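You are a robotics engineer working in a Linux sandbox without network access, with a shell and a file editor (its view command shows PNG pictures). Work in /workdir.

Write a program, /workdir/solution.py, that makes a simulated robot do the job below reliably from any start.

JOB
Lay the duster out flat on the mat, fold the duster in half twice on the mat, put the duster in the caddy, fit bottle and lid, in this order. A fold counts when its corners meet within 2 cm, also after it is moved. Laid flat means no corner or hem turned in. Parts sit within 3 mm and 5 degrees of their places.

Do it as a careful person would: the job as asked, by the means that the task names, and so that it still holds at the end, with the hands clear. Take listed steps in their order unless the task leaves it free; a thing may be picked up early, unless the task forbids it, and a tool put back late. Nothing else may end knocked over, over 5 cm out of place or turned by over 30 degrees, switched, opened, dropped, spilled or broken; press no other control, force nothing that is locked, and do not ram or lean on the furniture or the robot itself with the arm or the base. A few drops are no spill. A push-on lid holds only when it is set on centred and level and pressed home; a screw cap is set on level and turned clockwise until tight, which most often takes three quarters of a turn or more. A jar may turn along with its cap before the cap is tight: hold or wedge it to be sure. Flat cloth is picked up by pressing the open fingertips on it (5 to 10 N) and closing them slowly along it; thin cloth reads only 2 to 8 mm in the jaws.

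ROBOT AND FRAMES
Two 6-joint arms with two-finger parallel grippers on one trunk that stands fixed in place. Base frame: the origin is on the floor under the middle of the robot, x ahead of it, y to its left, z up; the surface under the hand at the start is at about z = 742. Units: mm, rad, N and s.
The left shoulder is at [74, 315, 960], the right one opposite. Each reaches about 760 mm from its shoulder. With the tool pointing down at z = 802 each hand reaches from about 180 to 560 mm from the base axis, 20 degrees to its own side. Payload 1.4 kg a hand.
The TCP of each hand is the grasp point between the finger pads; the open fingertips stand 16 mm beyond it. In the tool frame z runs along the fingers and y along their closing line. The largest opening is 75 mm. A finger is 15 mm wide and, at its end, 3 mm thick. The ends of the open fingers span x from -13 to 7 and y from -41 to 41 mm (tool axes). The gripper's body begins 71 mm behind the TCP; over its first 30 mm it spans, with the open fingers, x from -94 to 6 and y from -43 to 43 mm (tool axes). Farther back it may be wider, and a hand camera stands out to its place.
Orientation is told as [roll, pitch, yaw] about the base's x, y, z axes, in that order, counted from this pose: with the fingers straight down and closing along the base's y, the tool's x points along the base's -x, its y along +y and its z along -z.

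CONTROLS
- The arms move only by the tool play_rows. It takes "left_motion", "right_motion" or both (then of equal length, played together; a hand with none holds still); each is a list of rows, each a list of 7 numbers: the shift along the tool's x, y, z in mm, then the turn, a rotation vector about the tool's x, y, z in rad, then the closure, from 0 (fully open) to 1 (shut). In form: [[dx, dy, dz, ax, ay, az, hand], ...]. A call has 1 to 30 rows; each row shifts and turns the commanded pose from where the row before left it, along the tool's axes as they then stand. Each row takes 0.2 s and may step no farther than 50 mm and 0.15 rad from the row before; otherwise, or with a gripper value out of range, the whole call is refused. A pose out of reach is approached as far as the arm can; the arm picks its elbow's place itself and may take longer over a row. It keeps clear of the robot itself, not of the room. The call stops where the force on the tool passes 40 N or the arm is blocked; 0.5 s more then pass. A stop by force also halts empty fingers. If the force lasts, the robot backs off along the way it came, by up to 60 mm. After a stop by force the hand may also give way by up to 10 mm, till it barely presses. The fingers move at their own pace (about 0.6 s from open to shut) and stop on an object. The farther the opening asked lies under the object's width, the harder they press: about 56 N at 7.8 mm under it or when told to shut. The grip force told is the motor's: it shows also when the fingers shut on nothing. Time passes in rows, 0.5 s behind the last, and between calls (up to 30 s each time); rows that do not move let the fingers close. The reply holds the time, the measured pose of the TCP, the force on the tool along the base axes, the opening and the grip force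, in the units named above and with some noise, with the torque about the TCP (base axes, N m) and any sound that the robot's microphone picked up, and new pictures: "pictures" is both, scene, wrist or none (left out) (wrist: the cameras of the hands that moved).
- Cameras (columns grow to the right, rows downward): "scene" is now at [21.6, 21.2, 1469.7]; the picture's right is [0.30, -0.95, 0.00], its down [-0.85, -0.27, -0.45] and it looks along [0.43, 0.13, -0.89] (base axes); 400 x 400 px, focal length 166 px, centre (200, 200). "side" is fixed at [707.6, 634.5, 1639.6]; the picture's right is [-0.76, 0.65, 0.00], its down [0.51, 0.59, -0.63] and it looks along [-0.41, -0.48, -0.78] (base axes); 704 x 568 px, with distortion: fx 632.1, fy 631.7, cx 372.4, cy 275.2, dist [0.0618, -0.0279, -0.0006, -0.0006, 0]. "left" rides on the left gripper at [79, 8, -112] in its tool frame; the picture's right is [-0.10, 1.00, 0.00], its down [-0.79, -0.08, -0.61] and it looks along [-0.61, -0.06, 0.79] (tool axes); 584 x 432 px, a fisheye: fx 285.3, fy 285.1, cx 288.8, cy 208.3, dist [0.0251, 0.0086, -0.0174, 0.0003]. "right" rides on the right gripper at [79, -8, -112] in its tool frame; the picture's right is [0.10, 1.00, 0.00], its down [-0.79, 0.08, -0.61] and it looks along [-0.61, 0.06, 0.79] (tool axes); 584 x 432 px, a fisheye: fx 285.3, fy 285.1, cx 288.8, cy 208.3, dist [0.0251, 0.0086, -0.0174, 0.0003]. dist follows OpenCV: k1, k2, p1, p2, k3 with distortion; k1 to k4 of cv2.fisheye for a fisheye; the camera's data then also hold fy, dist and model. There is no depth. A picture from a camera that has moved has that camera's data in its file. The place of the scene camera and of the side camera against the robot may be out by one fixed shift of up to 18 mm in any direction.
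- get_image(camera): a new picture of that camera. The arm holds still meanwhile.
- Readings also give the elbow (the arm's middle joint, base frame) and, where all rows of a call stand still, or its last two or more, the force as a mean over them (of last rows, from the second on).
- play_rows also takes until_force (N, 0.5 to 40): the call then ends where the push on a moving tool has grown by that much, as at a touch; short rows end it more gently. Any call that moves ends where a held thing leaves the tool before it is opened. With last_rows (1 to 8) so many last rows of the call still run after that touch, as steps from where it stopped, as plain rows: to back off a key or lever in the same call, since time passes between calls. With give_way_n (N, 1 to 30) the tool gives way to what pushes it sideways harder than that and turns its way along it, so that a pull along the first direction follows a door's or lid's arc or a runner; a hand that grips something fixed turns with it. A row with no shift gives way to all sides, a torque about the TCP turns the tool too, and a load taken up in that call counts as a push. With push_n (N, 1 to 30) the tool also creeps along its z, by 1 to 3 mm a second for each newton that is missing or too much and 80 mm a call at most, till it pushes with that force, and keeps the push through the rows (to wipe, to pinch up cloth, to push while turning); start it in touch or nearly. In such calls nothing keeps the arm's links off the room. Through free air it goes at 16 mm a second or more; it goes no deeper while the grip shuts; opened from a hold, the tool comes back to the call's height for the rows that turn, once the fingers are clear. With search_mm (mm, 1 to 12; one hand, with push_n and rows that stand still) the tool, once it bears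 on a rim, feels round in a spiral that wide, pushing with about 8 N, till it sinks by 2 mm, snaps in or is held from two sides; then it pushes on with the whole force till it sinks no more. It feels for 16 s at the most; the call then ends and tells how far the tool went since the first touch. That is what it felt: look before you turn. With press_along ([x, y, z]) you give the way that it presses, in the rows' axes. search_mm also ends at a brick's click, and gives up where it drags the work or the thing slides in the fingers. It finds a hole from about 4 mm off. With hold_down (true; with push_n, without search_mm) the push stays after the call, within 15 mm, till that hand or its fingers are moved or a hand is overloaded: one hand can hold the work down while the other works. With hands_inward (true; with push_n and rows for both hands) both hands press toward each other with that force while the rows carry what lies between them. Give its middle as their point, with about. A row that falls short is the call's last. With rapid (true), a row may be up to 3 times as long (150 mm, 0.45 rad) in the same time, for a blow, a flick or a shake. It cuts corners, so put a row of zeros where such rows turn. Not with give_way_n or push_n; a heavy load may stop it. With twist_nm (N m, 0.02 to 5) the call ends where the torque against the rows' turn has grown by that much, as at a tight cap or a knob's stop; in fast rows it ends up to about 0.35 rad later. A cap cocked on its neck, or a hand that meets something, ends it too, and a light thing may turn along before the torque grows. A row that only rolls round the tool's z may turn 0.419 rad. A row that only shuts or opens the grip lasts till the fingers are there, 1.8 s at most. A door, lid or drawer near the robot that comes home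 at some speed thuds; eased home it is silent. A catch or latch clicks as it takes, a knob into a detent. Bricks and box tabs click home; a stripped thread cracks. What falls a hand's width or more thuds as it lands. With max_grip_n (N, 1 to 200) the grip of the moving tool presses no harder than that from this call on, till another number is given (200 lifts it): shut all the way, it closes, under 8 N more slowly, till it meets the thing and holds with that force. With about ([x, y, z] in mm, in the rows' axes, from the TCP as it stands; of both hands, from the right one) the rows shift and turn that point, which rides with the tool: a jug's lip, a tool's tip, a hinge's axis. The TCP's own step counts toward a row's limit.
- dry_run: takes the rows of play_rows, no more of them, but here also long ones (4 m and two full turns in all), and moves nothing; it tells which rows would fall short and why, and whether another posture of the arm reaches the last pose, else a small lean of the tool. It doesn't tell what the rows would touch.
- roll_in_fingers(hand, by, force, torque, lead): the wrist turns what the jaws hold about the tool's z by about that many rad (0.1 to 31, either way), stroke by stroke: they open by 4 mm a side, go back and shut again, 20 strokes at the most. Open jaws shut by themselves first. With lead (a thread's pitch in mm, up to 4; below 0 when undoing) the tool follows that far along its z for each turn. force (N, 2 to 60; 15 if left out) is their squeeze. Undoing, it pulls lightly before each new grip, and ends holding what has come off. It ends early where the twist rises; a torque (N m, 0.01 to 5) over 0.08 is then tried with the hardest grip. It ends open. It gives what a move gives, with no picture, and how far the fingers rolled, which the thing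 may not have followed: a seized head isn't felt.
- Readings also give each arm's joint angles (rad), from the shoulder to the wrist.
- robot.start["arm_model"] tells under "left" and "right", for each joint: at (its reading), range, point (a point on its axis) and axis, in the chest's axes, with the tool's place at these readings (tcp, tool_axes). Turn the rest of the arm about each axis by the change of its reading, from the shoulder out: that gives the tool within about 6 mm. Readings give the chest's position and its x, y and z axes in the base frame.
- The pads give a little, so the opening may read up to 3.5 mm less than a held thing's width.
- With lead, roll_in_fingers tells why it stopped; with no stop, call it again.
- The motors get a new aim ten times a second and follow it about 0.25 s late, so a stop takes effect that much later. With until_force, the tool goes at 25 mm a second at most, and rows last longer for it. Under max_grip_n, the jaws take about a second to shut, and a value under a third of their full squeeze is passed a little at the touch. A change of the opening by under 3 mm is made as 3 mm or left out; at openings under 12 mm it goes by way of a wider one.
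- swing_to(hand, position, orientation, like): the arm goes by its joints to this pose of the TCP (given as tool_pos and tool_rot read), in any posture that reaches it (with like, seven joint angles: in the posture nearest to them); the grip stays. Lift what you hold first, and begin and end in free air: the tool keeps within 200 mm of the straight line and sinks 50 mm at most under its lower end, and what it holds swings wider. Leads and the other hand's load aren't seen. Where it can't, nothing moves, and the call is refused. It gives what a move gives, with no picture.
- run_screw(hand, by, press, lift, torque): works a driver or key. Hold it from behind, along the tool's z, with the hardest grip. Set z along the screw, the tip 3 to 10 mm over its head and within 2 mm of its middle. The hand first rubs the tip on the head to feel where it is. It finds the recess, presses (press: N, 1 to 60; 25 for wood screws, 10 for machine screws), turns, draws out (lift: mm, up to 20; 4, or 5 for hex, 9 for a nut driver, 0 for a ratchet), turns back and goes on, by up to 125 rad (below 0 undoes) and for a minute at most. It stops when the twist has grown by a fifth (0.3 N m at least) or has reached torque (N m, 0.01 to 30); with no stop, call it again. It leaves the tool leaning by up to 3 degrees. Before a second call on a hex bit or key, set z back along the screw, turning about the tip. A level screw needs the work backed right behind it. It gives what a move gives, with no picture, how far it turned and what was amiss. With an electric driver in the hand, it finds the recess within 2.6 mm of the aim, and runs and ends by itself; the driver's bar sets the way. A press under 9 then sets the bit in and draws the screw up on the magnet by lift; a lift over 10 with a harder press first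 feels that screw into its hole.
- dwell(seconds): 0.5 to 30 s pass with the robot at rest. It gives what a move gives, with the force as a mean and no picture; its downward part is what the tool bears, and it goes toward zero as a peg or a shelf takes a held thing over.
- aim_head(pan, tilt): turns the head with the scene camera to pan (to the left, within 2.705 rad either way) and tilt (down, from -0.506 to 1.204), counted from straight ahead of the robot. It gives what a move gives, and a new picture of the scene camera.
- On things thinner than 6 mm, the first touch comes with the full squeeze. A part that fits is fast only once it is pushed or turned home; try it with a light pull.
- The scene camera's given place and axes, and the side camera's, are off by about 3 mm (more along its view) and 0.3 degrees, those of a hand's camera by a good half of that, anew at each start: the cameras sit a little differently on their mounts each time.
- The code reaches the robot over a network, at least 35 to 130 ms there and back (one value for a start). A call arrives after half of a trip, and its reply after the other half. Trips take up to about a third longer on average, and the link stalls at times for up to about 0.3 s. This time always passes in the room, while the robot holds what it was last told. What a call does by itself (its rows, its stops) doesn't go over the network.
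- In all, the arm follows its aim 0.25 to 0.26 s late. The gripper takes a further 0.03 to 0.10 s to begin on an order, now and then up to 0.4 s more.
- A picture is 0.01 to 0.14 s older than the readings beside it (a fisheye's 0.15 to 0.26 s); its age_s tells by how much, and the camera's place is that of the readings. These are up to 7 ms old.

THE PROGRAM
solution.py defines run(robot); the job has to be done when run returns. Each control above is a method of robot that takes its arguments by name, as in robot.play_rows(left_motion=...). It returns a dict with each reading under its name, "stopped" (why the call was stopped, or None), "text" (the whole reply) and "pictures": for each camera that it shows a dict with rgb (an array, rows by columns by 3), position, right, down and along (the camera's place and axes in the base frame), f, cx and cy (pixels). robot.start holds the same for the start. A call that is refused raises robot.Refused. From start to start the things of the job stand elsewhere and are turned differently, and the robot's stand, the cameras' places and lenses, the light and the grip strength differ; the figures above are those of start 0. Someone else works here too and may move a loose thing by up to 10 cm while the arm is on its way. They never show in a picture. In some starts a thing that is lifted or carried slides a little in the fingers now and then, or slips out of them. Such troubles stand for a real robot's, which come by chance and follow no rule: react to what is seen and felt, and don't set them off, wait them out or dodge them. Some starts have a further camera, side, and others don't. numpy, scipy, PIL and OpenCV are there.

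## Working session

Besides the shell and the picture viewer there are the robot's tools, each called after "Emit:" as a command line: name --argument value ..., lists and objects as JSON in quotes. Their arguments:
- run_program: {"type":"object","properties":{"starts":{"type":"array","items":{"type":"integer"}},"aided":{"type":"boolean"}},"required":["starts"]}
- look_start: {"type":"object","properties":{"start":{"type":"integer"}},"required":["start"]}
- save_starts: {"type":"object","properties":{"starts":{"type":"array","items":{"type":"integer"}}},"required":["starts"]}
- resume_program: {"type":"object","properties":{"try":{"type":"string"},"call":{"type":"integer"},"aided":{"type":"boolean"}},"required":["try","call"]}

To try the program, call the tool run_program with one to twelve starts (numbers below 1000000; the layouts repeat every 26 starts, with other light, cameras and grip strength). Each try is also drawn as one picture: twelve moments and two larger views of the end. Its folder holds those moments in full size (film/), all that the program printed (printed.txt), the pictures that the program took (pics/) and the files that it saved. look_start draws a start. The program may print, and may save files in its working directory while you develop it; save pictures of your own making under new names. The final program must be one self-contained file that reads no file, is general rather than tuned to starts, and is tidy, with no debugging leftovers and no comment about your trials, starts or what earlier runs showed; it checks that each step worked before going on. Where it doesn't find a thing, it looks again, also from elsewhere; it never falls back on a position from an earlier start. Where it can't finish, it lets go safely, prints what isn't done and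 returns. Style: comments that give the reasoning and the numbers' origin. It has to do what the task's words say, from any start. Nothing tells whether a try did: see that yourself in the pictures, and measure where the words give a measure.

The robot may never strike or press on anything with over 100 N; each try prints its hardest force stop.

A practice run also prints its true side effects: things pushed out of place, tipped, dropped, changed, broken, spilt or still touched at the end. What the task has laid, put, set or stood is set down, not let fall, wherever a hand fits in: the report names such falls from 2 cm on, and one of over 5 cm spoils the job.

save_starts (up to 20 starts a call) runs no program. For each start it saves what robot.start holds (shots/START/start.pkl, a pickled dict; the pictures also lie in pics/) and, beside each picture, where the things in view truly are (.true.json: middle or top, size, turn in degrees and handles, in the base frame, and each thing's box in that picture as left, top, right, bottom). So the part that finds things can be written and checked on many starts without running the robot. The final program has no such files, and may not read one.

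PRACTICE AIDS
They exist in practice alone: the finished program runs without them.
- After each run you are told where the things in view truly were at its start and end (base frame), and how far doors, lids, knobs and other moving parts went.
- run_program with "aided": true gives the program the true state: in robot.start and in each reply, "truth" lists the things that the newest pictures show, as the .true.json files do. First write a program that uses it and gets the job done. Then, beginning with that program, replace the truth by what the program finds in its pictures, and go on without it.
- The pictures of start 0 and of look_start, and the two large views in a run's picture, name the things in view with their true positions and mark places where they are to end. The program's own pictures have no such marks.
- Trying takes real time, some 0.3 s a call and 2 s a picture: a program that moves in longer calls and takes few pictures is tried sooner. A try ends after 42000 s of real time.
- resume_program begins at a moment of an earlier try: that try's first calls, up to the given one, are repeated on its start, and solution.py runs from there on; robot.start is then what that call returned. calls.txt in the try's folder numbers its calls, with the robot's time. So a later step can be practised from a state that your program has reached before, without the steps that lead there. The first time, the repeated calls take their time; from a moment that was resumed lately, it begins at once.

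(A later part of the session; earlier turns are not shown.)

```bash
cd /workdir; cat src/p05_parts_sight.py src/p06_cloth_sight.py
```

```text
# ----------------------------------------------------------------------------
# Seeing the caddy, its lid and the bottle (sizes measured in the hands' pictures)
# ----------------------------------------------------------------------------

RIM_Z, RIM_HALF, FLOOR_Z = 795.0, 96.3, 744.0       # the caddy; its walls are 3 mm thick
WELL_Z, WELL_RADIUS, WELL_OFFSET = 775.0, 18.6, 125.7
LID_HALF = 99.0
PLATE, LIP, KNOB = 12.0, 8.0, 25.0      # plate's top and underside over the lid's foot; knob's disc over the plate
# The bottle from the foot up: (height, radius) of the rings of each band, and whether it is cyan.
BOTTLE_BANDS = [([(0, 15.6), (33, 15.6)], 1), ([(33, 15.6), (77, 15.6)], 0),
                ([(77, 15.6), (84, 14), (91, 9.5)], 1), ([(91, 9.5), (104, 9.5)], 0)]


def climb(score, x, steps, halvings=4):
    """The nearest maximum of a score, by ever smaller steps."""
    x, best = np.array(x, float), score(x)
    for size in 0.5 ** np.arange(halvings):
        for _ in range(12):
            value, trial = max(((score(x + move), x + move) for move in size * np.vstack([np.diag(steps), -np.diag(steps)])),
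                               key=lambda pair: pair[0])
            if value <= best:
                break
            best, x = value, trial
    return x, best


def in_sight(view, uv):
    return view.inside(uv) & (sample(view.covered.view(np.uint8), uv) == 0)


def well_of(caddy):
    """The caddy's yaw points at its well."""
    return caddy.place((WELL_OFFSET, 0))


class CaddyMatch:
    """Compares a picture's thin bright lines with the rims of a caddy and its well at a given x, y and yaw."""

    SIDES = [RIM_HALF * (np.outer(np.linspace(-0.9, 0.9, 25), along(a + np.pi / 2)) + along(a))
             for a in np.arange(4) * np.pi / 2]
    RING = (WELL_OFFSET, 0) + WELL_RADIUS * along(np.linspace(0, 2 * np.pi, 36, endpoint=False)).T

    def __init__(self, view, ring=True):
        self.view, self.ring, self.ridges = view, ring, np.minimum(view.ridges(), 0.25)

    def lines(self, x):
        """How bright the four sides and the ring are where they show, and how much of each shows."""
        found = []
        for line, z in [(side, RIM_Z) for side in self.SIDES] + [(self.RING, WELL_Z)] * self.ring:
            uv = self.view.project(np.c_[Square(x[:2], x[2], 0).place(line), np.full(len(line), z)])
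            seen = in_sight(self.view, uv)
            found.append((np.sum(sample(self.ridges, uv) * seen) / (seen.sum() + 1), seen.mean()))
        return np.array(found).T

    def __call__(self, x):
        bright, seen = self.lines(x)
        return bright @ seen


def find_caddy(view, region, known=None):
    """The caddy within a region, or None. Once it is known which side has the well, the bottle may hide that."""
    match, reach = CaddyMatch(view, ring=known is None), region.half.max() + 130
    cells = np.arange(-reach, reach, 2.0)
    grid = np.stack(np.meshgrid(region.centre[0] + cells, region.centre[1] + cells, [RIM_Z], indexing="ij"), -1)[:, :, 0]
    uv = view.project(grid).reshape(len(cells), len(cells), 2)
    level = cv2.GaussianBlur(np.maximum(sample(match.ridges, uv), 0) * in_sight(view, uv), (0, 0), 1.0)
    guesses = []
    for yaw in np.arange(0, np.pi / 2, 0.04):
        frame = np.zeros((141, 141), np.float32)
        corners = Square((70, 70), yaw, RIM_HALF / 2).corners()
        cv2.polylines(frame, [np.round(corners[:, ::-1] * 16).astype(np.int32)], True, 1.0, shift=4)
        fit = cv2.filter2D(level, -1, frame / frame.sum(), borderType=cv2.BORDER_CONSTANT)
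        guesses.append((fit.max(), *grid.reshape(-1, 3)[fit.argmax(), :2], yaw))
    for _, *guess in sorted(guesses, reverse=True)[:3]:
        x = climb(match, guess, (1.5, 1.5, 0.015), 2)[0]
        turns = [x + (0, 0, k * np.pi / 2) for k in range(4)]
        x = max(turns, key=match if known is None else lambda x: np.cos(x[2] - known.yaw))
        x = climb(match, x, (0.6, 0.6, 0.006))[0]
        bright, seen = match.lines(x)
        if np.sum(seen[:4] > 0.4) >= 3 and np.all(seen[4:] > 0.4) and bright[seen > 0.4].min() > 0.05:
            return Square(x[:2], wrap(x[2]), RIM_HALF)
    return None


def red_edges(view):
    """For each red thing, the free points of its outline to a fraction of a pixel, with their normals."""
    for part in blobs(view.red(), 1500):
        uv, normal = outline(part)
        ok = in_sight(view, uv + 4 * normal)
        if ok.sum() > 60:
            yield sharpen_edge(view.smooth[..., 1] - view.smooth[..., 0], uv[ok], normal[ok]), normal[ok]


def fit_lid(view, uv, foot, rot, doubt):
    """The pose of a lid whose plate's edges pass through these pixels, near the given pose; or None.

    `doubt` is how far that may be out: along x, y and z, then about them."""
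    rays = view.rays(uv) @ view.rot.T

    def on_plate(x):
        axes = turn(x[3:]) @ rot
        eye, d = (view.p - foot - x[:3]) @ axes - PLATE * UP, rays @ axes
        return eye[:2] - d[:, :2] * (eye[2] / np.minimum(d[:, 2], -0.05))[:, None]

    plate, x = Square((0, 0), 0, LID_HALF), np.zeros(6)
    for scale in (4.0, 0.6):
        # Some 300 edge points err together, so the doubt weighs as if they were a few.
        x = least_squares(lambda x: np.r_[np.arctan(plate.outside(on_plate(x)) / scale) * scale, 1.5 * x / doubt],
                          x, x_scale=doubt).x
    near = np.abs(plate.outside(on_plate(x))) < 2
    sides = np.bincount(plate.side_of(on_plate(x))[near], minlength=4)
    return (foot + x[:3], turn(x[3:]) @ rot) if near.mean() > 0.7 and np.sum(sides > 12) >= 3 else None


def lid_near(view, pose, doubt):
    """The pose of a lid that lies close to the given one, or None."""
    return next(filter(None, (fit_lid(view, uv, *pose, np.array(doubt)) for uv, _ in red_edges(view))), None)


def find_lid(view):
    """The pose of the lid's foot, or None. It mostly lies level on the table, but may have come to rest on the caddy."""
    loose = 20, 20, 25, 0.25, 0.25, 0.3
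    for z, doubt in ((TABLE_Z + 1, (20, 20, 2, 0.01, 0.01, 0.3)), (RIM_Z - LIP, loose), (765, loose)):
        for uv, normal in red_edges(view):
            points = view.on_plane(uv, z + PLATE)[:, :2]
            way = view.on_plane(uv + np.c_[-normal[:, 1], normal[:, 0]], z + PLATE)[:, :2] - points
            frame = Square((0, 0), np.angle(np.sum(np.exp(4j * np.arctan2(way[:, 1], way[:, 0])))) / 4, 0)
            low, high = np.percentile(frame.local(points), [2, 98], axis=0)
            # Where a side is hidden, only the opposite one tells the middle.
            for x in (low[0] + LID_HALF, high[0] - LID_HALF):
                for y in (low[1] + LID_HALF, high[1] - LID_HALF):
                    lid = fit_lid(view, uv, at(frame.place((x, y)), z), turn(frame.yaw * UP), np.array(doubt))
                    if lid is not None and TABLE_Z - 8 < lid[0][2] < 850 and lid[1][2, 2] > 0.8:
                        return lid
    return None


def bottle_bands(view, foot, axis):
    """The outline of each band of a bottle in the picture, from back to front, and whether it is cyan."""
    across = unit(np.cross(axis, (0.3, 0.2, 0.9)))
    circle = along(np.linspace(0, 2 * np.pi, 24, endpoint=False)).T @ [across, np.cross(axis, across)]
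    for rings, cyan in BOTTLE_BANDS[::1 if (view.p - foot) @ axis > 52 else -1]:
        uv = view.project([foot + height * axis + radius * circle for height, radius in rings])
        yield cv2.convexHull(uv.astype(np.float32))[:, 0], cyan


class BottleMatch:
    """Compares a picture's cyan with that of a bottle drawn at a given foot and axis."""

    FINE = 3    # drawing cells to a pixel

    def __init__(self, view, cyan, around, reach=75):
        middle, size = view.project(around)[0], int(view.focal[0] * reach / norm(around - view.p))
        self.view, self.corner = view, np.round(middle) - size
        cells = np.arange(2 * size * self.FINE) / self.FINE
        uv = np.stack(np.meshgrid(self.corner[0] + cells, self.corner[1] + cells), -1)
        self.seen = in_sight(view, uv).astype(np.float32)
        self.cyan = (sample(cyan, uv) * self.seen).astype(np.float32)

    def __call__(self, foot, axis=UP):
        """0 to 1: the overlap of the two as a share of their union."""
        drawn = np.zeros_like(self.cyan)
        for hull, cyan in bottle_bands(self.view, foot, axis):
            cv2.fillConvexPoly(drawn, np.round((hull - self.corner) * self.FINE * 16).astype(np.int32), float(cyan), shift=4)
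        drawn *= self.seen
        return float(np.minimum(drawn, self.cyan).sum() / (np.maximum(drawn, self.cyan).sum() + 100))


def lying(middle, angle):
    """The pose of a bottle that lies with its middle here and its cap toward this heading."""
    rot = turn(angle * UP) @ turn([0, np.pi / 2, 0])
    return at(middle, MAT_Z + 15) - 52 * rot[:, 2], rot


def find_bottle(view):
    """The pose of the bottle's foot, or None. It mostly stands, but may have fallen over.

    Each cyan patch is tried as its shoulder and as its foot."""
    cyan, best = view.cyan(), (0.5, None)
    patches = [np.argwhere(part).mean(0)[::-1] for part in blobs((cyan > 0.5) & ~view.covered, 25)[:8]]
    for patch in patches:
        for height in (82, 16):
            foot = at(view.on_plane(patch, TABLE_Z + 1 + height)[0], TABLE_Z + 1)
            if norm(foot - view.p) < 800:
                match = BottleMatch(view, cyan, foot + 52 * UP)
                xy, value = climb(lambda xy: match(at(xy, foot[2])), foot[:2], (4, 4))
                best = max(best, (value, (at(xy, foot[2]), np.eye(3))), key=lambda b: b[0])
    for patch in patches[:3] if best[0] < 0.75 else []:
        base = view.on_plane(patch, MAT_Z + 15)[0]
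        if norm(base - view.p) < 800:
            match = BottleMatch(view, cyan, base, 110)

            def score(x):
                foot, rot = lying(x[:2], x[2])
                return match(foot, rot[:, 2])

            first = max((np.r_[base[:2] + 36 * along(angle), angle] for angle in np.arange(0, 2 * np.pi, 0.2)), key=score)
            x, value = climb(score, first, (3, 3, 0.08))
            best = max(best, (value - 0.05, lying(x[:2], x[2])), key=lambda b: b[0])
    return best[1]


# ----------------------------------------------------------------------------
# Seeing the duster
# ----------------------------------------------------------------------------

DUSTER = 295.0          # its side, as it measures when flat
CLOTH_Z = MAT_Z + 2     # where its hems lie


def borders(mask, origin):
    """The outer border of each part of a map: anticlockwise, a point to each mm."""
    contours, _ = cv2.findContours(mask.astype(np.uint8), cv2.RETR_EXTERNAL, cv2.CHAIN_APPROX_NONE)
    for contour in sorted(contours, key=cv2.contourArea, reverse=True):
        if cv2.contourArea(contour) < 300:
            break
        points = ndimage.gaussian_filter1d(contour[:, 0, ::-1] + origin, 1.0, axis=0, mode="wrap")
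        if np.sum(cross2(points, np.roll(points, -1, axis=0))) < 0:
            points = points[::-1]
        points = np.vstack([points, points[:1]])
        way = np.r_[0, np.cumsum(np.linalg.norm(np.diff(points, axis=0), axis=1))]
        yield np.c_[tuple(np.interp(np.arange(0, way[-1]), way, points[:, k]) for k in (0, 1))]


class Spot:
    """A point of the duster's outline, the way out of the cloth there, and where it was seen from."""

    def __init__(self, tip, out, eye):
        self.tip, self.out, self.eye = at(tip, CLOTH_Z), out, eye


class Corner(Spot):
    """A point that juts out of the duster's outline."""

    def __init__(self, border, index, eye):
        steps, ways, feet, self.runs, self.hems = np.arange(1, 200), [], [], [], []
        for side in (1, -1):
            edge = border[(index + side * steps) % len(border)]
            foot, way = edge[4:24].mean(0), unit(edge[14:24].mean(0) - edge[4:14].mean(0))
            straight = (np.abs(cross2(way, edge - foot)) < 2 + 0.08 * steps) & ((edge - foot) @ way > 0.9 * steps - 20)
            self.runs.append(int(np.argmin(np.r_[straight, False])))
            self.hems.append(edge)
            ways.append(way)
            feet.append(foot)
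        self.ways = ways    # along its two hems; the cloth is on the first one's left and the second one's right
        self.angle = float(np.arccos(np.clip(ways[0] @ ways[1], -1, 1)))
        super().__init__(border[index], unit([ways[0][1] - ways[1][1], ways[1][0] - ways[0][0]] - ways[0] - ways[1]), eye)
        self.apex = feet[0] + ways[0] * cross2(feet[1] - feet[0], ways[1]) / max(cross2(ways[0], ways[1]), 0.1)
        self.blunt = norm(self.apex - border[index])
        self.creases = 0.0

    def hem_spot(self, hem, distance):
        edge = self.hems[hem]
        way = unit(edge[distance + 20] - edge[distance - 20])
        return Spot(edge[distance], left_of(way) * (1 if hem else -1), self.eye)

    def rate(self):
        """0 to 1: how much it looks like a true corner that lies free.

        Those are square, sharp, smooth, and their hems run straight for a while.
        A fold that meets a hem looks much the same, but shows a crease or a round tip."""
        square = 0.25 + 0.75 * min(ramp(self.angle, 2.3, 1.75), 0.5 + 0.5 * ramp(self.angle, 0.8, 1.25))
        sharp = 0.3 + 0.7 * ramp(self.blunt * np.sin(self.angle / 2), 5.5, 2.5)
        free = 0.25 + 0.45 * ramp(min(self.runs), 20, 60) + 0.3 * ramp(max(self.runs), 40, 130)
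        self.quality = square * sharp * free * (0.45 + 0.55 * ramp(self.creases, 0.05, 0.02))


class Sighting:
    """The duster in one picture, as a map of the mat's plane with 1 mm to a cell."""

    def __init__(self, view, centre, half):
        cells = np.arange(-half, half + 1.0)
        grid = np.stack(np.meshgrid(centre[0] + cells, centre[1] + cells, [CLOTH_Z], indexing="ij"), -1)[:, :, 0]
        uv = view.project(grid).reshape(len(cells), len(cells), 2).astype(np.float32)

        def mapped(image):
            return cv2.remap(image.astype(np.float32), uv, None, cv2.INTER_LINEAR)

        self.origin, inside = grid[0, 0, :2], view.inside(uv)
        self.cloth = inside & (mapped(view.yellowness()) > 0.11)
        self.hidden = ~inside | (mapped(view.covered & ~view.yellow() & ~view.blue()) > 0.5)
        self.hidden &= ndimage.binary_dilation(ndimage.binary_erosion(self.hidden, iterations=3), iterations=4)
        self.blind = ndimage.binary_dilation(self.hidden, iterations=4)
        self.cloth = ndimage.binary_fill_holes(self.cloth)
        shade = cv2.GaussianBlur(np.log(mapped(view.smooth[..., :2].sum(2)) + 10), (0, 0), 1.5)
        slope = np.hypot(*np.gradient(shade))
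        within = ndimage.binary_erosion(self.cloth, iterations=6)
        self.corners = []
        for border in borders(self.cloth, self.origin):
            ahead, behind = np.roll(border, -14, axis=0) - border, border - np.roll(border, 14, axis=0)
            bend = np.arctan2(cross2(behind, ahead), np.sum(behind * ahead, axis=1))
            for index in np.flatnonzero((bend > 0.5) & (bend == ndimage.maximum_filter1d(bend, 25, mode="wrap"))):
                if self.blind[self.cell(border[(index + np.arange(-10, 11)) % len(border)])].any():
                    continue
                corner = Corner(border, index, view.p)
                near = within & (np.linalg.norm(grid - corner.tip, axis=2) < 42)
                corner.creases = float(np.percentile(slope[near], 95)) if near.any() else 1.0
                corner.rate()
                self.corners.append(corner)

    def cell(self, points):
        index = np.clip(np.round(np.asarray(points)[..., :2] - self.origin).astype(int), 0, len(self.cloth) - 1)
        return index[..., 0], index[..., 1]


def meeting(eyes, points):
    """Where the rays from the eyes through the points pass nearest to each other, and by how much they miss."""
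    across = [np.eye(3) - np.outer(*[unit(p - eye)] * 2) for eye, p in zip(eyes, points)]
    spot = np.linalg.solve(sum(across) + 1e-9 * np.eye(3), sum(a @ eye for a, eye in zip(across, eyes)))
    return spot, 2 * max(norm(a @ (spot - eye)) for a, eye in zip(across, eyes))


class Duster:
    """What one or two pictures tell of the duster: outline, area and corners."""

    def __init__(self, views, centre, half=MAT_HALF + 90):
        sightings = [Sighting(view, centre, half) for view in views]
        # A raised part hides some mat behind it, but another piece for each camera.
        mask = np.any([s.cloth for s in sightings], axis=0) & np.all([s.cloth | s.blind for s in sightings], axis=0)
        parts = blobs(mask, 2500)
        if not parts:
            raise Failed("the duster was not found")
        first, last, self.eye = sightings[0], sightings[-1], views[0].p
        self.border = next(borders(parts[0], first.origin))
        self.spread = parts[0].sum() / DUSTER**2
        self.centre = np.argwhere(parts[0]).mean(0) + first.origin
        self.unseen = int(np.sum(first.blind[first.cell(self.border)] & last.blind[last.cell(self.border)]))
        self.corners, left_over = [], sorted(last.corners if last is not first else [], key=lambda c: -c.quality)
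        for corner in sorted(first.corners, key=lambda c: -c.quality):
            for twin in left_over:
                spot, miss = meeting((corner.eye, twin.eye), (corner.tip, twin.tip))
                if miss < 6 and MAT_Z - 10 < spot[2] < MAT_Z + 50 and corner.out @ twin.out > 0.7:
                    left_over.remove(twin)
                    corner.tip, corner.out = spot, unit(corner.out + twin.out)
                    # What stands off the mat mostly has other layers under it.
                    corner.quality = (corner.quality + twin.quality) / 2 * (0.5 + 0.5 * ramp(spot[2], 775, 752))
                    break
            else:
                corner.quality *= 0.9 if last is first or last.blind[last.cell(corner.tip)] else 0.4
            self.corners.append(corner)
        for corner in left_over:
            corner.quality *= 0.9 if first.blind[first.cell(corner.tip)] else 0.4
        self.corners = [c for c in self.corners + left_over
                        if np.linalg.norm(self.border - c.tip[:2], axis=1).min() < 22]
        self.corners.sort(key=lambda c: -c.quality)

    def rectangle(self, way):
        """The rectangle that its outline follows best, with its first axis nearest to this direction."""
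        centre, size, angle = cv2.minAreaRect(self.border.astype(np.float32))
        turns = int(np.round(wrap(heading(way) - np.radians(angle)) / (np.pi / 2)))
        first = np.r_[centre, np.radians(angle) + turns * np.pi / 2, np.roll(size, turns) / 2]
        x = least_squares(lambda x: Square(x[:2], x[2], x[3:]).outside(self.border), first,
                          loss="soft_l1", f_scale=2, x_scale=[1, 1, 0.01, 1, 1]).x
        return Square(x[:2], x[2], x[3:])

    def bulge(self, a, b):
        """How far the outline strays from the straight line between two of its points."""
        i, j = sorted(int(np.argmin(np.linalg.norm(self.border - p[:2], axis=1))) for p in (a, b))
        arcs = self.border[i:j + 1], np.vstack([self.border[j:], self.border[:i + 1]])
        return min(float(np.abs(cross2(unit((b - a)[:2]), arc - a[:2])).max()) for arc in arcs)
```

```bash
cd /workdir; cat src/p07_pinching.py src/p08_opening.py
```

```text
# ----------------------------------------------------------------------------
# Pinching the duster
# ----------------------------------------------------------------------------

PRESS = 6.0         # N; the task says 5 to 10
HELD = 0.9          # empty jaws read 0, one doubled layer about 1.6 mm
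# Ways to pinch a corner, closing along one of its hems: how far the jaws' middle is along
# that hem and in from it, and their opening. The next is tried when one gets no hold.
PINCHES = [(23, 14, 40), (39, 16, 44), (31, 14, 48)]


def survey(rig, hands, square, distance=420):
    """Looks at the duster where it should be, and again from elsewhere if part of it is hidden."""
    duster, views = None, []
    for _ in range(3):
        views += look_at(rig, hands, spread_over(square, MAT_Z), distance, unlike=views)
        try:
            duster = Duster(views[-len(hands):], rig.mat.centre)
        except Failed:
            square, distance = rig.mat, 480
            continue
        if duster.unseen < 15 or len(hands) == 1:
            break
        square = Square(duster.centre, 0, np.abs(duster.border - duster.centre).max())
    if duster is None:
        raise Failed("the duster was not found on the mat")
    return duster


def stances_at(rig, hand, tips, yaws):
    """Ways to set both fingertips down at this place at about one of these yaws, as (cost, stance), the best first.

    Far places need the hand swung forward, which works only when it faces away from its shoulder."""
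    found, home = [], bearing(hand, tips)
    wanted = wrap(np.array(yaws) - home)
    for yaw in {*np.clip(wanted[:, None] + (0, 0.2, -0.2, 0.45, -0.45, 0.8, -0.8), -1.8, 1.8).ravel()}:
        for pitch in sorted(np.arange(-0.4, 0.81, 0.05), key=abs):
            # A swung hand stands on one edge of its fingers, which should be the one at this place.
            edge = at(5 * np.clip(pitch / 0.15, -1, 1) * along(home + yaw), 6 * abs(np.sin(pitch)))
            stance = Stance(tips + edge, home + yaw, pitch)
            pose = stance.leant(hand, 0)
            if reaches(hand, *pose, spare=20) and reaches(hand, *stance.moved(25 * UP).leant(hand, 0)):
                if rig.room_gap(balls(hand, inverse(hand, *pose)[0])) > 0:
                    found.append((2.5 * np.abs(yaw - wanted).min() + 0.8 * abs(pitch), stance))
                break
    return sorted(found, key=lambda f: f[0])


class Grip:
    """A hand's way of pinching the duster by a spot of its outline.

    The hand shifts by `draw` while the jaws shut, so that the finger on the
    side of the duster's body stays put and only the other one gathers cloth."""

    def __init__(self, spot, stance, bite, draw, cost):
        self.spot, self.stance, self.bite, self.cost = spot, stance, bite, cost
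        self.draw = float(draw @ left_of(along(stance.yaw)))

    def shift(self, stance):
        return at(self.draw * left_of(along(stance.yaw)), 0)

    def shut(self):
        return self.stance.moved(self.shift(self.stance))


def grips_at(rig, hand, spot, offset, closing, bite, drawn=False, cost=0.0):
    """Grips at an offset from the spot that close along a direction, the best first."""
    tips = at(spot.tip[:2] + offset, MAT_Z)
    if any(box.distance(tips) < bite / 2 + 8 for box, _ in rig.room.values()):
        return []
    return [Grip(spot, stance, bite, drawn * bite / 2 * closing, cost + more)
            for more, stance in stances_at(rig, hand, tips, heading(closing) + np.array([-0.5, 0.5]) * np.pi)]


def spot_grips(rig, hand, spot, style, toward=None):
    """Grips for a corner or a point of a hem, the best first; if it can, the hand closes along the way `toward`.

    The weave bends easily only along the hems, so the jaws close along one."""
    reach, inset, bite = PINCHES[style % len(PINCHES)]
    if not isinstance(spot, Corner):
        return grips_at(rig, hand, spot, -inset * spot.out, left_of(spot.out), bite)
    if spot.angle < 1.1:    # several layers rolled to a point
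        return grips_at(rig, hand, spot, -32 * spot.out, left_of(spot.out), 45)
    grips = []
    for way, run, side in zip(spot.ways, spot.runs, (1, -1)):
        offset = (reach + inset * max(1 / np.tan(spot.angle), 0)) * way + side * inset * left_of(way)
        cost = 0.6 * ramp(run, 70, 30) + (0 if toward is None else 0.8 * abs(cross2(way, unit(toward))))
        if toward is not None and DEV.get('side'): cost += 1.6 * abs(way @ unit(toward)) #DEV
        grips += grips_at(rig, hand, spot, offset, way, bite, drawn=True, cost=cost)
    return sorted(grips, key=lambda grip: grip.cost)


def holding(rig):
    return [hand for hand, arm in rig.arms.items() if arm.closure == 1 and HELD < arm.width < 20]


def find_again(view, spot):
    """How far from where it was seen before a close look shows the spot; None if the duster is not there."""
    sighting, shifts = Sighting(view, spot.tip, 90), []
    if isinstance(spot, Corner):
        for other in sighting.corners:
            point, miss = meeting((spot.eye, other.eye), (spot.tip, other.tip))
            level = view.on_plane(view.project(other.tip), spot.tip[2])[0]
            # Two looks from much the same side don't tell the height.
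            crossed = norm(np.cross(unit(point - spot.eye), unit(point - other.eye))) > 0.35
            tip = point if crossed and miss < 5 and MAT_Z - 4 < point[2] < MAT_Z + 40 else level
            if other.out @ spot.out > 0.6 and norm(tip[:2] - spot.tip[:2]) < 24:
                shifts.append(at(tip - spot.tip, 0))
    else:
        steps = np.arange(-20.0, 21.0)
        cells = sighting.cell(spot.tip[:2] + np.outer(steps, spot.out))
        cloth = sighting.cloth[cells]
        edges = np.flatnonzero(cloth[:-1] & ~cloth[1:] & ~sighting.blind[cells][1:])
        shifts = [at(steps[edge] * spot.out, 0) for edge in edges]
    if shifts:
        return min(shifts, key=norm)
    inner, outer = (sighting.cell(spot.tip[:2] + reach * spot.out) for reach in (-14, 25))
    return np.zeros(3) if (sighting.cloth | sighting.hidden)[inner] and not sighting.cloth[outer] else None


def pinch(rig, grips, force=PRESS):
    """Pinches up the duster with {hand: grip}, and tells which hands got hold of it.

    Someone may have moved it while the arm was on its way, so each hand looks again from close by."""
    for hand, grip in grips.items():
        rig.arms[hand].closure, rig.arms[hand].grip = 1 - grip.bite / OPENING, grip
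    rig.swing({hand: grip.stance.moved(at(-12 * along(grip.stance.yaw), 75)) for hand, grip in grips.items()}, still=3)
    shifts = {hand: find_again(rig.look(hand), grip.spot) for hand, grip in grips.items()}
    if any(shift is None for shift in shifts.values()):
        say('not there', shifts) #DEV
        return []

    def over(height):
        return {hand: grip.stance.moved(shifts[hand] + height * UP) for hand, grip in grips.items()}

    rig.line((over(40), 25), (over(12), 14), still=1)
    rig.settle(grips, tries=1)
    rig.line((over(2), 10))
    rig.press(grips, force)
    dev_pinch(rig, grips, shifts) #DEV
    rig.rub({hand: grip.shift(grip.stance) for hand, grip in grips.items()}, dict.fromkeys(grips, 0), force, 6, still=2)
    say('shut', [rig.arms[h].width for h in grips]) #DEV
    rig.line((rig.shifted(grips, 10 * UP), 8), (rig.shifted(grips, 30 * UP), 15))
    say('lifted', [rig.arms[h].width for h in grips]) #DEV
    return [hand for hand in grips if hand in holding(rig)]


def take_hold(rig, grips, style):
    """Pinches; a hand that misses tries the other ways of pinching its spot."""
    pinch(rig, grips)
    for hand, grip in grips.items():
        for other in range(style + 1, style + len(PINCHES)):
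            if hand in holding(rig):
                break
            # Like the first in yaw, as the way on was planned with that.
            choices = [g for g in spot_grips(rig, hand, grip.spot, other) if rig.path_clearance({hand: [g.shut().pose(hand)]}) > 0]
            if choices:
                pinch(rig, {hand: min(choices, key=lambda g: g.cost + abs(wrap(g.stance.yaw - grip.stance.yaw)))})
    return holding(rig)


def let_go(rig, hands):
    """Opens on the mat as the pinch closed, which smooths its ridge out again, and rises."""
    arms = {hand: rig.arms[hand] for hand in hands}
    back = {hand: -arm.grip.shift(arm.stance) for hand, arm in arms.items()}
    rig.press(hands, 2.5)
    dev_look(rig, hands, 'landed') #DEV
    rig.rub(back, {hand: arm.grip.bite for hand, arm in arms.items()}, 2.5, 5)
    dev_look(rig, hands, 'opened') #DEV
    if DEV.get('release') == 1: rig.line((rig.shifted(hands, 5 * UP), 5), ({h: a.stance.moved(2.2 * back[h] + 5 * UP) for h, a in arms.items()}, 10)) #DEV
    if DEV.get('release') == 2: rig.rub({h: 2.2 * b for h, b in back.items()}, {hand: arm.grip.bite for hand, arm in arms.items()}, 1.5, 6) #DEV
    rig.line((rig.shifted(hands, 20 * UP), 10), (rig.shifted(hands, 100 * UP), 40))


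def retreat(rig):
    """After a knock or a failed step: lets go, and gets both hands up and away."""
    for _ in range(3):
        try:
            rig.grip(dict.fromkeys(SIDE, 55), still=2, max_grip_n=200)
            rig.follow({hand: [raised(hand, *arm.goal)] for hand, arm in rig.arms.items()})
            park(rig, SIDE)
            return
        except Failed as failure:
            print("while backing off:", failure)


# ----------------------------------------------------------------------------
# Opening the duster out
# ----------------------------------------------------------------------------

def work_square(rig):
    """Where the duster is laid out: well on the mat, and as near both arms as that allows."""
    return Square(rig.floor.nearest((430, 0), DUSTER / 2 + 15), rig.floor.yaw, DUSTER / 2)


def draw_out(rig, hand):
    """Lifts the duster by one hand and trails it across the mat, ending low and still holding it."""
    floor, stance = rig.floor, rig.arms[hand].stance
    near, wide = max(floor.local(np.array([300.0, 0.0]))[0], -160), SIDE[hand] * (floor.half[1] - 25)
    start, end, middle = floor.place((near + 180, -wide)), floor.place((near, wide)), work_square(rig).centre
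    park(rig, [OTHER[hand]])

    def over(place, height, yaw, most=1.8):
        return {hand: Stance(at(place, MAT_Z + height), wrist_yaw(hand, place, yaw, most))}

    # It is lifted over the middle of the mat, where a slip does no harm. Its diagonal is 417 mm.
    rig.line((over((stance.tips[:2] + middle) / 2, 200, stance.yaw), 35), (over(middle, 425, stance.yaw, 0.8), 40))
    if hand in holding(rig):
        back = heading(start - end)
        rig.line((over(start, 425, back, 0.3), 40), still=1)
        rig.line((over(start + 100 * unit(end - start), 385, back, 0.5), 30), (over(end, 90, back, 1.0), 30))


class Spreading:
    """The way in which both hands, from these stances, lift the duster, stretch it and lay it down."""

    TOP = MAT_Z + DUSTER + 20

    def __init__(self, rig, stances, body):
        self.rig, self.stances, self.floor = rig, stances, rig.floor
        left, right = stances["left"].tips[:2], stances["right"].tips[:2]
        self.width, self.middle = norm(left - right), (left + right) / 2
        self.twist = wrap(self.floor.yaw + np.pi / 2 - heading(left - right))
        # The held hem is drawn away from the robot or toward it, whichever keeps the same
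        # face up: turning the duster over would twist the corners in the jaws.
        self.way = 1 if cross2(unit(left - right), body - self.middle) > -25 else -1
        # Along the mat: a run of 400 mm drags the far hem 100 mm, as far as the arms' reach allows.
        origin = self.floor.local(np.zeros(2))[0]
        self.end = self.way * np.clip(self.way * (origin + 430) + 170, 110, 190)
        self.start = np.clip(self.end - 400 * self.way, origin + 200, min(MAT_HALF + 15, origin + 720))
        self.hang = np.clip(self.start, origin + 300, origin + 480)

    def yaw(self, hand, place, share=1.0):
        """The hand's yaw, counted from its bearing, when it has turned along with the duster."""
        stance = self.stances[hand]
        home = bearing(hand, stance.tips)
        return wrap(stance.yaw - home) + share * self.twist + home - bearing(hand, place)

    def hold(self, middle, z, width, share=1.0):
        across = along(self.floor.yaw + np.pi / 2 - (1 - share) * self.twist) * width / 2
        places = {hand: middle + side * across for hand, side in SIDE.items()}
        return {hand: Stance(at(p, z), bearing(hand, p) + np.clip(self.yaw(hand, p, share), -1.8, 1.8))
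                for hand, p in places.items()}

    def hold_at(self, ahead, z, width):
        """The hold so far along the mat; a wide one moves toward the mat's middle."""
        play = max(self.floor.half[1] - 15 - max(width, DUSTER) / 2, 0)
        return self.hold(self.floor.place((ahead, np.clip(self.floor.local(np.zeros(2))[1], -play, play))), z, width)

    def lift(self):
        width = max(self.width - 12, min(self.width, 220))
        top = self.hold_at(self.hang, self.TOP, width)
        centre = (top["left"].tips + top["right"].tips)[:2] / 2
        return [(self.hold(self.middle + (centre - self.middle) * share, z, width, share), 35)
                for share, z in ((0.1, 860), (0.4, 960), (0.8, 1030))] + [(top, 35)]

    def landing(self, width):
        """The stances at the end, and how far the hands must turn against the duster to have them."""
        ends, cost = self.hold_at(self.end, MAT_Z + 3, width), 0.0
        for hand, stance in ends.items():
            found = stances_at(self.rig, hand, stance.tips, [stance.yaw]) or [(2.5, stance)]
            ends[hand] = found[0][1]
            cost += abs(wrap(ends[hand].yaw - bearing(hand, stance.tips)) - self.yaw(hand, stance.tips))
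        return ends, cost

    def is_clear(self):
        return self.rig.path_clearance(straight(self.stances, self.lift())) > 0

    def stretch(self):
        """Parts the hands until the soft arms stay behind their command, and tells the width."""
        arms = self.rig.arms
        width = norm(arms["left"].stance.tips - arms["right"].stance.tips)
        while width < DUSTER * np.sqrt(2) and len(holding(self.rig)) == 2:
            width += 20
            self.rig.line((self.hold_at(self.hang, self.TOP, width), 10), still=1)
            reached = norm(arms["left"].tips() - arms["right"].tips())
            say('stretch', width, reached, arms['left'].force, arms['right'].force) #DEV
            if width - reached > 13:
                return reached - 4
        return width

    def run(self):
        rig, way = self.rig, self.way
        rig.line(*self.lift())
        width = self.stretch()
        dev_look(rig, [], 'hang') #DEV
        if len(holding(rig)) < 2:
            return
        ends = self.landing(width)[0]
        back, out = at(-way * self.floor.axes[0], 0), at(self.floor.axes[1], 0)
        high = MAT_Z + (275 if way > 0 else 245)
        say('lay way', way, 'start', float(self.start), 'end', float(self.end), 'twist', self.twist, 'width', width, 'release', DEV.get('release')) #DEV
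        # The free hem meets the mat while the hands move on, so it trails instead of curling
        # under. The hands land moving a little toward each other, so the corners trail too.
        rig.line((self.hold_at(self.start, high + 25, width), 30), (self.hold_at(self.start + 130 * way, high - 55, width), 26),
                 ({hand: s.moved(45 * back + 28 * UP) for hand, s in ends.items()}, 30),
                 ({hand: s.moved(10 * back + 10 * UP) for hand, s in ends.items()}, 15),
                 ({hand: s.moved(-3 * SIDE[hand] * out) for hand, s in ends.items()}, 6))
        let_go(rig, SIDE)


def best_pair(rig, duster, least, style):
    """Grips for both hands on what is most likely one hem, or None if no pair is worth `least`."""
    pairs = []
    for i, a in enumerate(duster.corners[:5]):
        for b in duster.corners[i + 1:9]:
            length = norm(a.tip - b.tip)
            worth = a.quality * (0.35 + 0.65 * ramp(b.quality, 0, 0.8))
            worth *= 0.3 + 0.7 * ramp(duster.bulge(a.tip, b.tip), 30, 12)
            worth *= 0.15 + 0.85 * ramp(length, 170, 265) * ramp(length, 330, 307)
            if worth > least and 200 < length < 370:
                pairs += [(worth, a, b), (worth, b, a)]
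    best = least, None
    for worth, left, right in sorted(pairs, key=lambda p: -p[0]):
        if worth <= best[0] or left.tip[1] < right.tip[1] - 110:
            continue
        choices = [(a, b) for a in spot_grips(rig, "left", left, style, (right.tip - left.tip)[:2])[:6]
                   for b in spot_grips(rig, "right", right, style, (left.tip - right.tip)[:2])[:6]]
        for a, b in sorted(choices, key=lambda pair: pair[0].cost + pair[1].cost)[:14]:
            spreading = Spreading(rig, {"left": a.shut(), "right": b.shut()}, duster.centre)
            value = worth * np.exp(-0.12 * (a.cost + b.cost) - 0.1 * abs(spreading.twist))
            if value > best[0]:
                value *= np.exp(-0.25 * spreading.landing(250)[1])
            if value > best[0] and spreading.is_clear():
                best = value, {"left": a, "right": b}
    say('pair', best[0], least) #DEV
    return best[1]


def best_first_grip(rig, duster, style, hem):
    """One hand's grip on the likeliest corner, or on its longer hem; the hand on the mat's side trails it out more easily."""
    best = 0.0, None
    for corner in duster.corners[:6]:
        longer = int(np.argmax(corner.runs))
        spot = corner.hem_spot(longer, min(corner.runs[longer] - 25, 110)) if hem and corner.runs[longer] > 75 else corner
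        for hand in SIDE:
            for grip in spot_grips(rig, hand, spot, style)[:1]:
                value = corner.quality * np.exp(-0.25 * grip.cost + SIDE[hand] * (rig.mat.centre[1] - 40) / 500)
                best = max(best, (value, {hand: grip}), key=lambda b: b[0])
    return best[1]


def best_second_grip(rig, hand, duster, style):
    """The free hand's grip on the trailed-out duster: the held corner's neighbour, if that shows.

    The opposite corner would give two stacked triangles, so a point on one of its hems is taken instead."""
    held, spots, best = rig.arms[OTHER[hand]].stance, [], (0.0, None)
    for corner in duster.corners[:8]:
        length = norm(corner.tip - held.tips)
        if length > 335:
            spots.append((0.15 * corner.quality, corner))
            spots += [(corner.quality * (0.3 + 0.6 * ramp(run, 75, 155)), corner.hem_spot(hem, min(run - 25, 130)))
                      for hem, run in enumerate(corner.runs) if run >= 75]
        elif length > 205:
            spots.append((corner.quality * (0.6 + 1.6 * ramp(length, 215, 245) * ramp(length, 305, 280)), corner))
    for worth, spot in sorted(spots, key=lambda s: -s[0]):
        for grip in spot_grips(rig, hand, spot, style)[:5] if worth > best[0] else []:
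            if Spreading(rig, {hand: grip.shut(), OTHER[hand]: held}, duster.centre).is_clear():
                best = max(best, (worth * np.exp(-0.15 * grip.cost), {hand: grip}), key=lambda b: b[0])
                break
    return best[1]


def spread_once(rig, duster, stuck, style):
    """One round of opening the duster out. Every round tends to free more of its hem and corners."""
    best = duster.corners[0].quality if duster.corners else 0
    least = max(best * (0.22 - 0.18 * ramp(duster.spread, 0.4, 0.8)), 0.02)
    grips = None if stuck else best_pair(rig, duster, least, style)
    if grips is None:
        grips = best_first_grip(rig, duster, style, hem=stuck % 2 == 0 and stuck > 0)
        if grips is None:
            raise Failed("no corner of the duster is in reach")
        park(rig, [hand for hand in SIDE if hand not in grips])
    hands = take_hold(rig, grips, style)
    if len(hands) == 1:
        draw_out(rig, hands[0])
        free = OTHER[hands[0]]
        if hands[0] in holding(rig):
            duster = survey(rig, [free], Square(work_square(rig).place((-20, 50 * SIDE[free])), 0, 140), 380)
            grips = best_second_grip(rig, free, duster, style)
            if grips is not None:
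                take_hold(rig, grips, style)
    if len(holding(rig)) == 2:
        Spreading(rig, {hand: arm.stance for hand, arm in rig.arms.items()}, duster.centre).run()
    for hand in holding(rig):
        # With one hand left on it, it is trailed out and set down rather than dropped.
        if rig.arms[hand].stance.tips[2] > MAT_Z + 100:
            draw_out(rig, hand)
        rig.line(({hand: rig.arms[hand].stance.raised_to(MAT_Z + 3)}, 18))
        let_go(rig, [hand])


def flat_corners(duster, mat):
    """The four corners (near right, far right, far left, near left) if the duster lies flat, else None.

    A corner that is turned in leaves a blunt outline and short sides; a turned-in hem or a pleat, too little area."""
    if duster.spread < 0.93 or duster.unseen:
        return None
    corners = sorted(duster.corners[:4], key=lambda c: heading(mat.axes @ (c.tip[:2] - duster.centre)))
    if len(corners) < 4 or any(c.quality < 0.25 or mat.outside(c.tip) > 0 for c in corners):
        return None
    for a, b in zip(corners, corners[1:] + corners[:1]):
        if abs(norm(a.tip - b.tip) - DUSTER) > 18 or duster.bulge(a.tip, b.tip) > 12:
            return None
    return corners


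def flatten(rig, rounds=14):
    """Opens the duster out until it lies flat on the mat, and returns how it lies."""
    work, before, stuck = work_square(rig), 0.0, 0
    for number in range(rounds):
        try:
            duster = survey(rig, SIDE, Square(work.centre, work.yaw, work.half + 25))
            style = 0
            if dev_round(rig, duster): return duster #DEV
            style = DEV['style'] #DEV
            if flat_corners(duster, rig.mat) is not None:
                return duster
            # A round that opened nothing would only repeat itself: two layers were pinched as one.
            failed = duster.spread < min(before + 0.03, 0.62)
            stuck, before = stuck + failed, 0.0 if failed else duster.spread
            spread_once(rig, duster, stuck * failed, style)
        except Failed as failure:
            print("while opening out the duster:", failure)
            say('FAILED', failure) #DEV
            retreat(rig)
    raise Failed("the duster does not lie flat")
```

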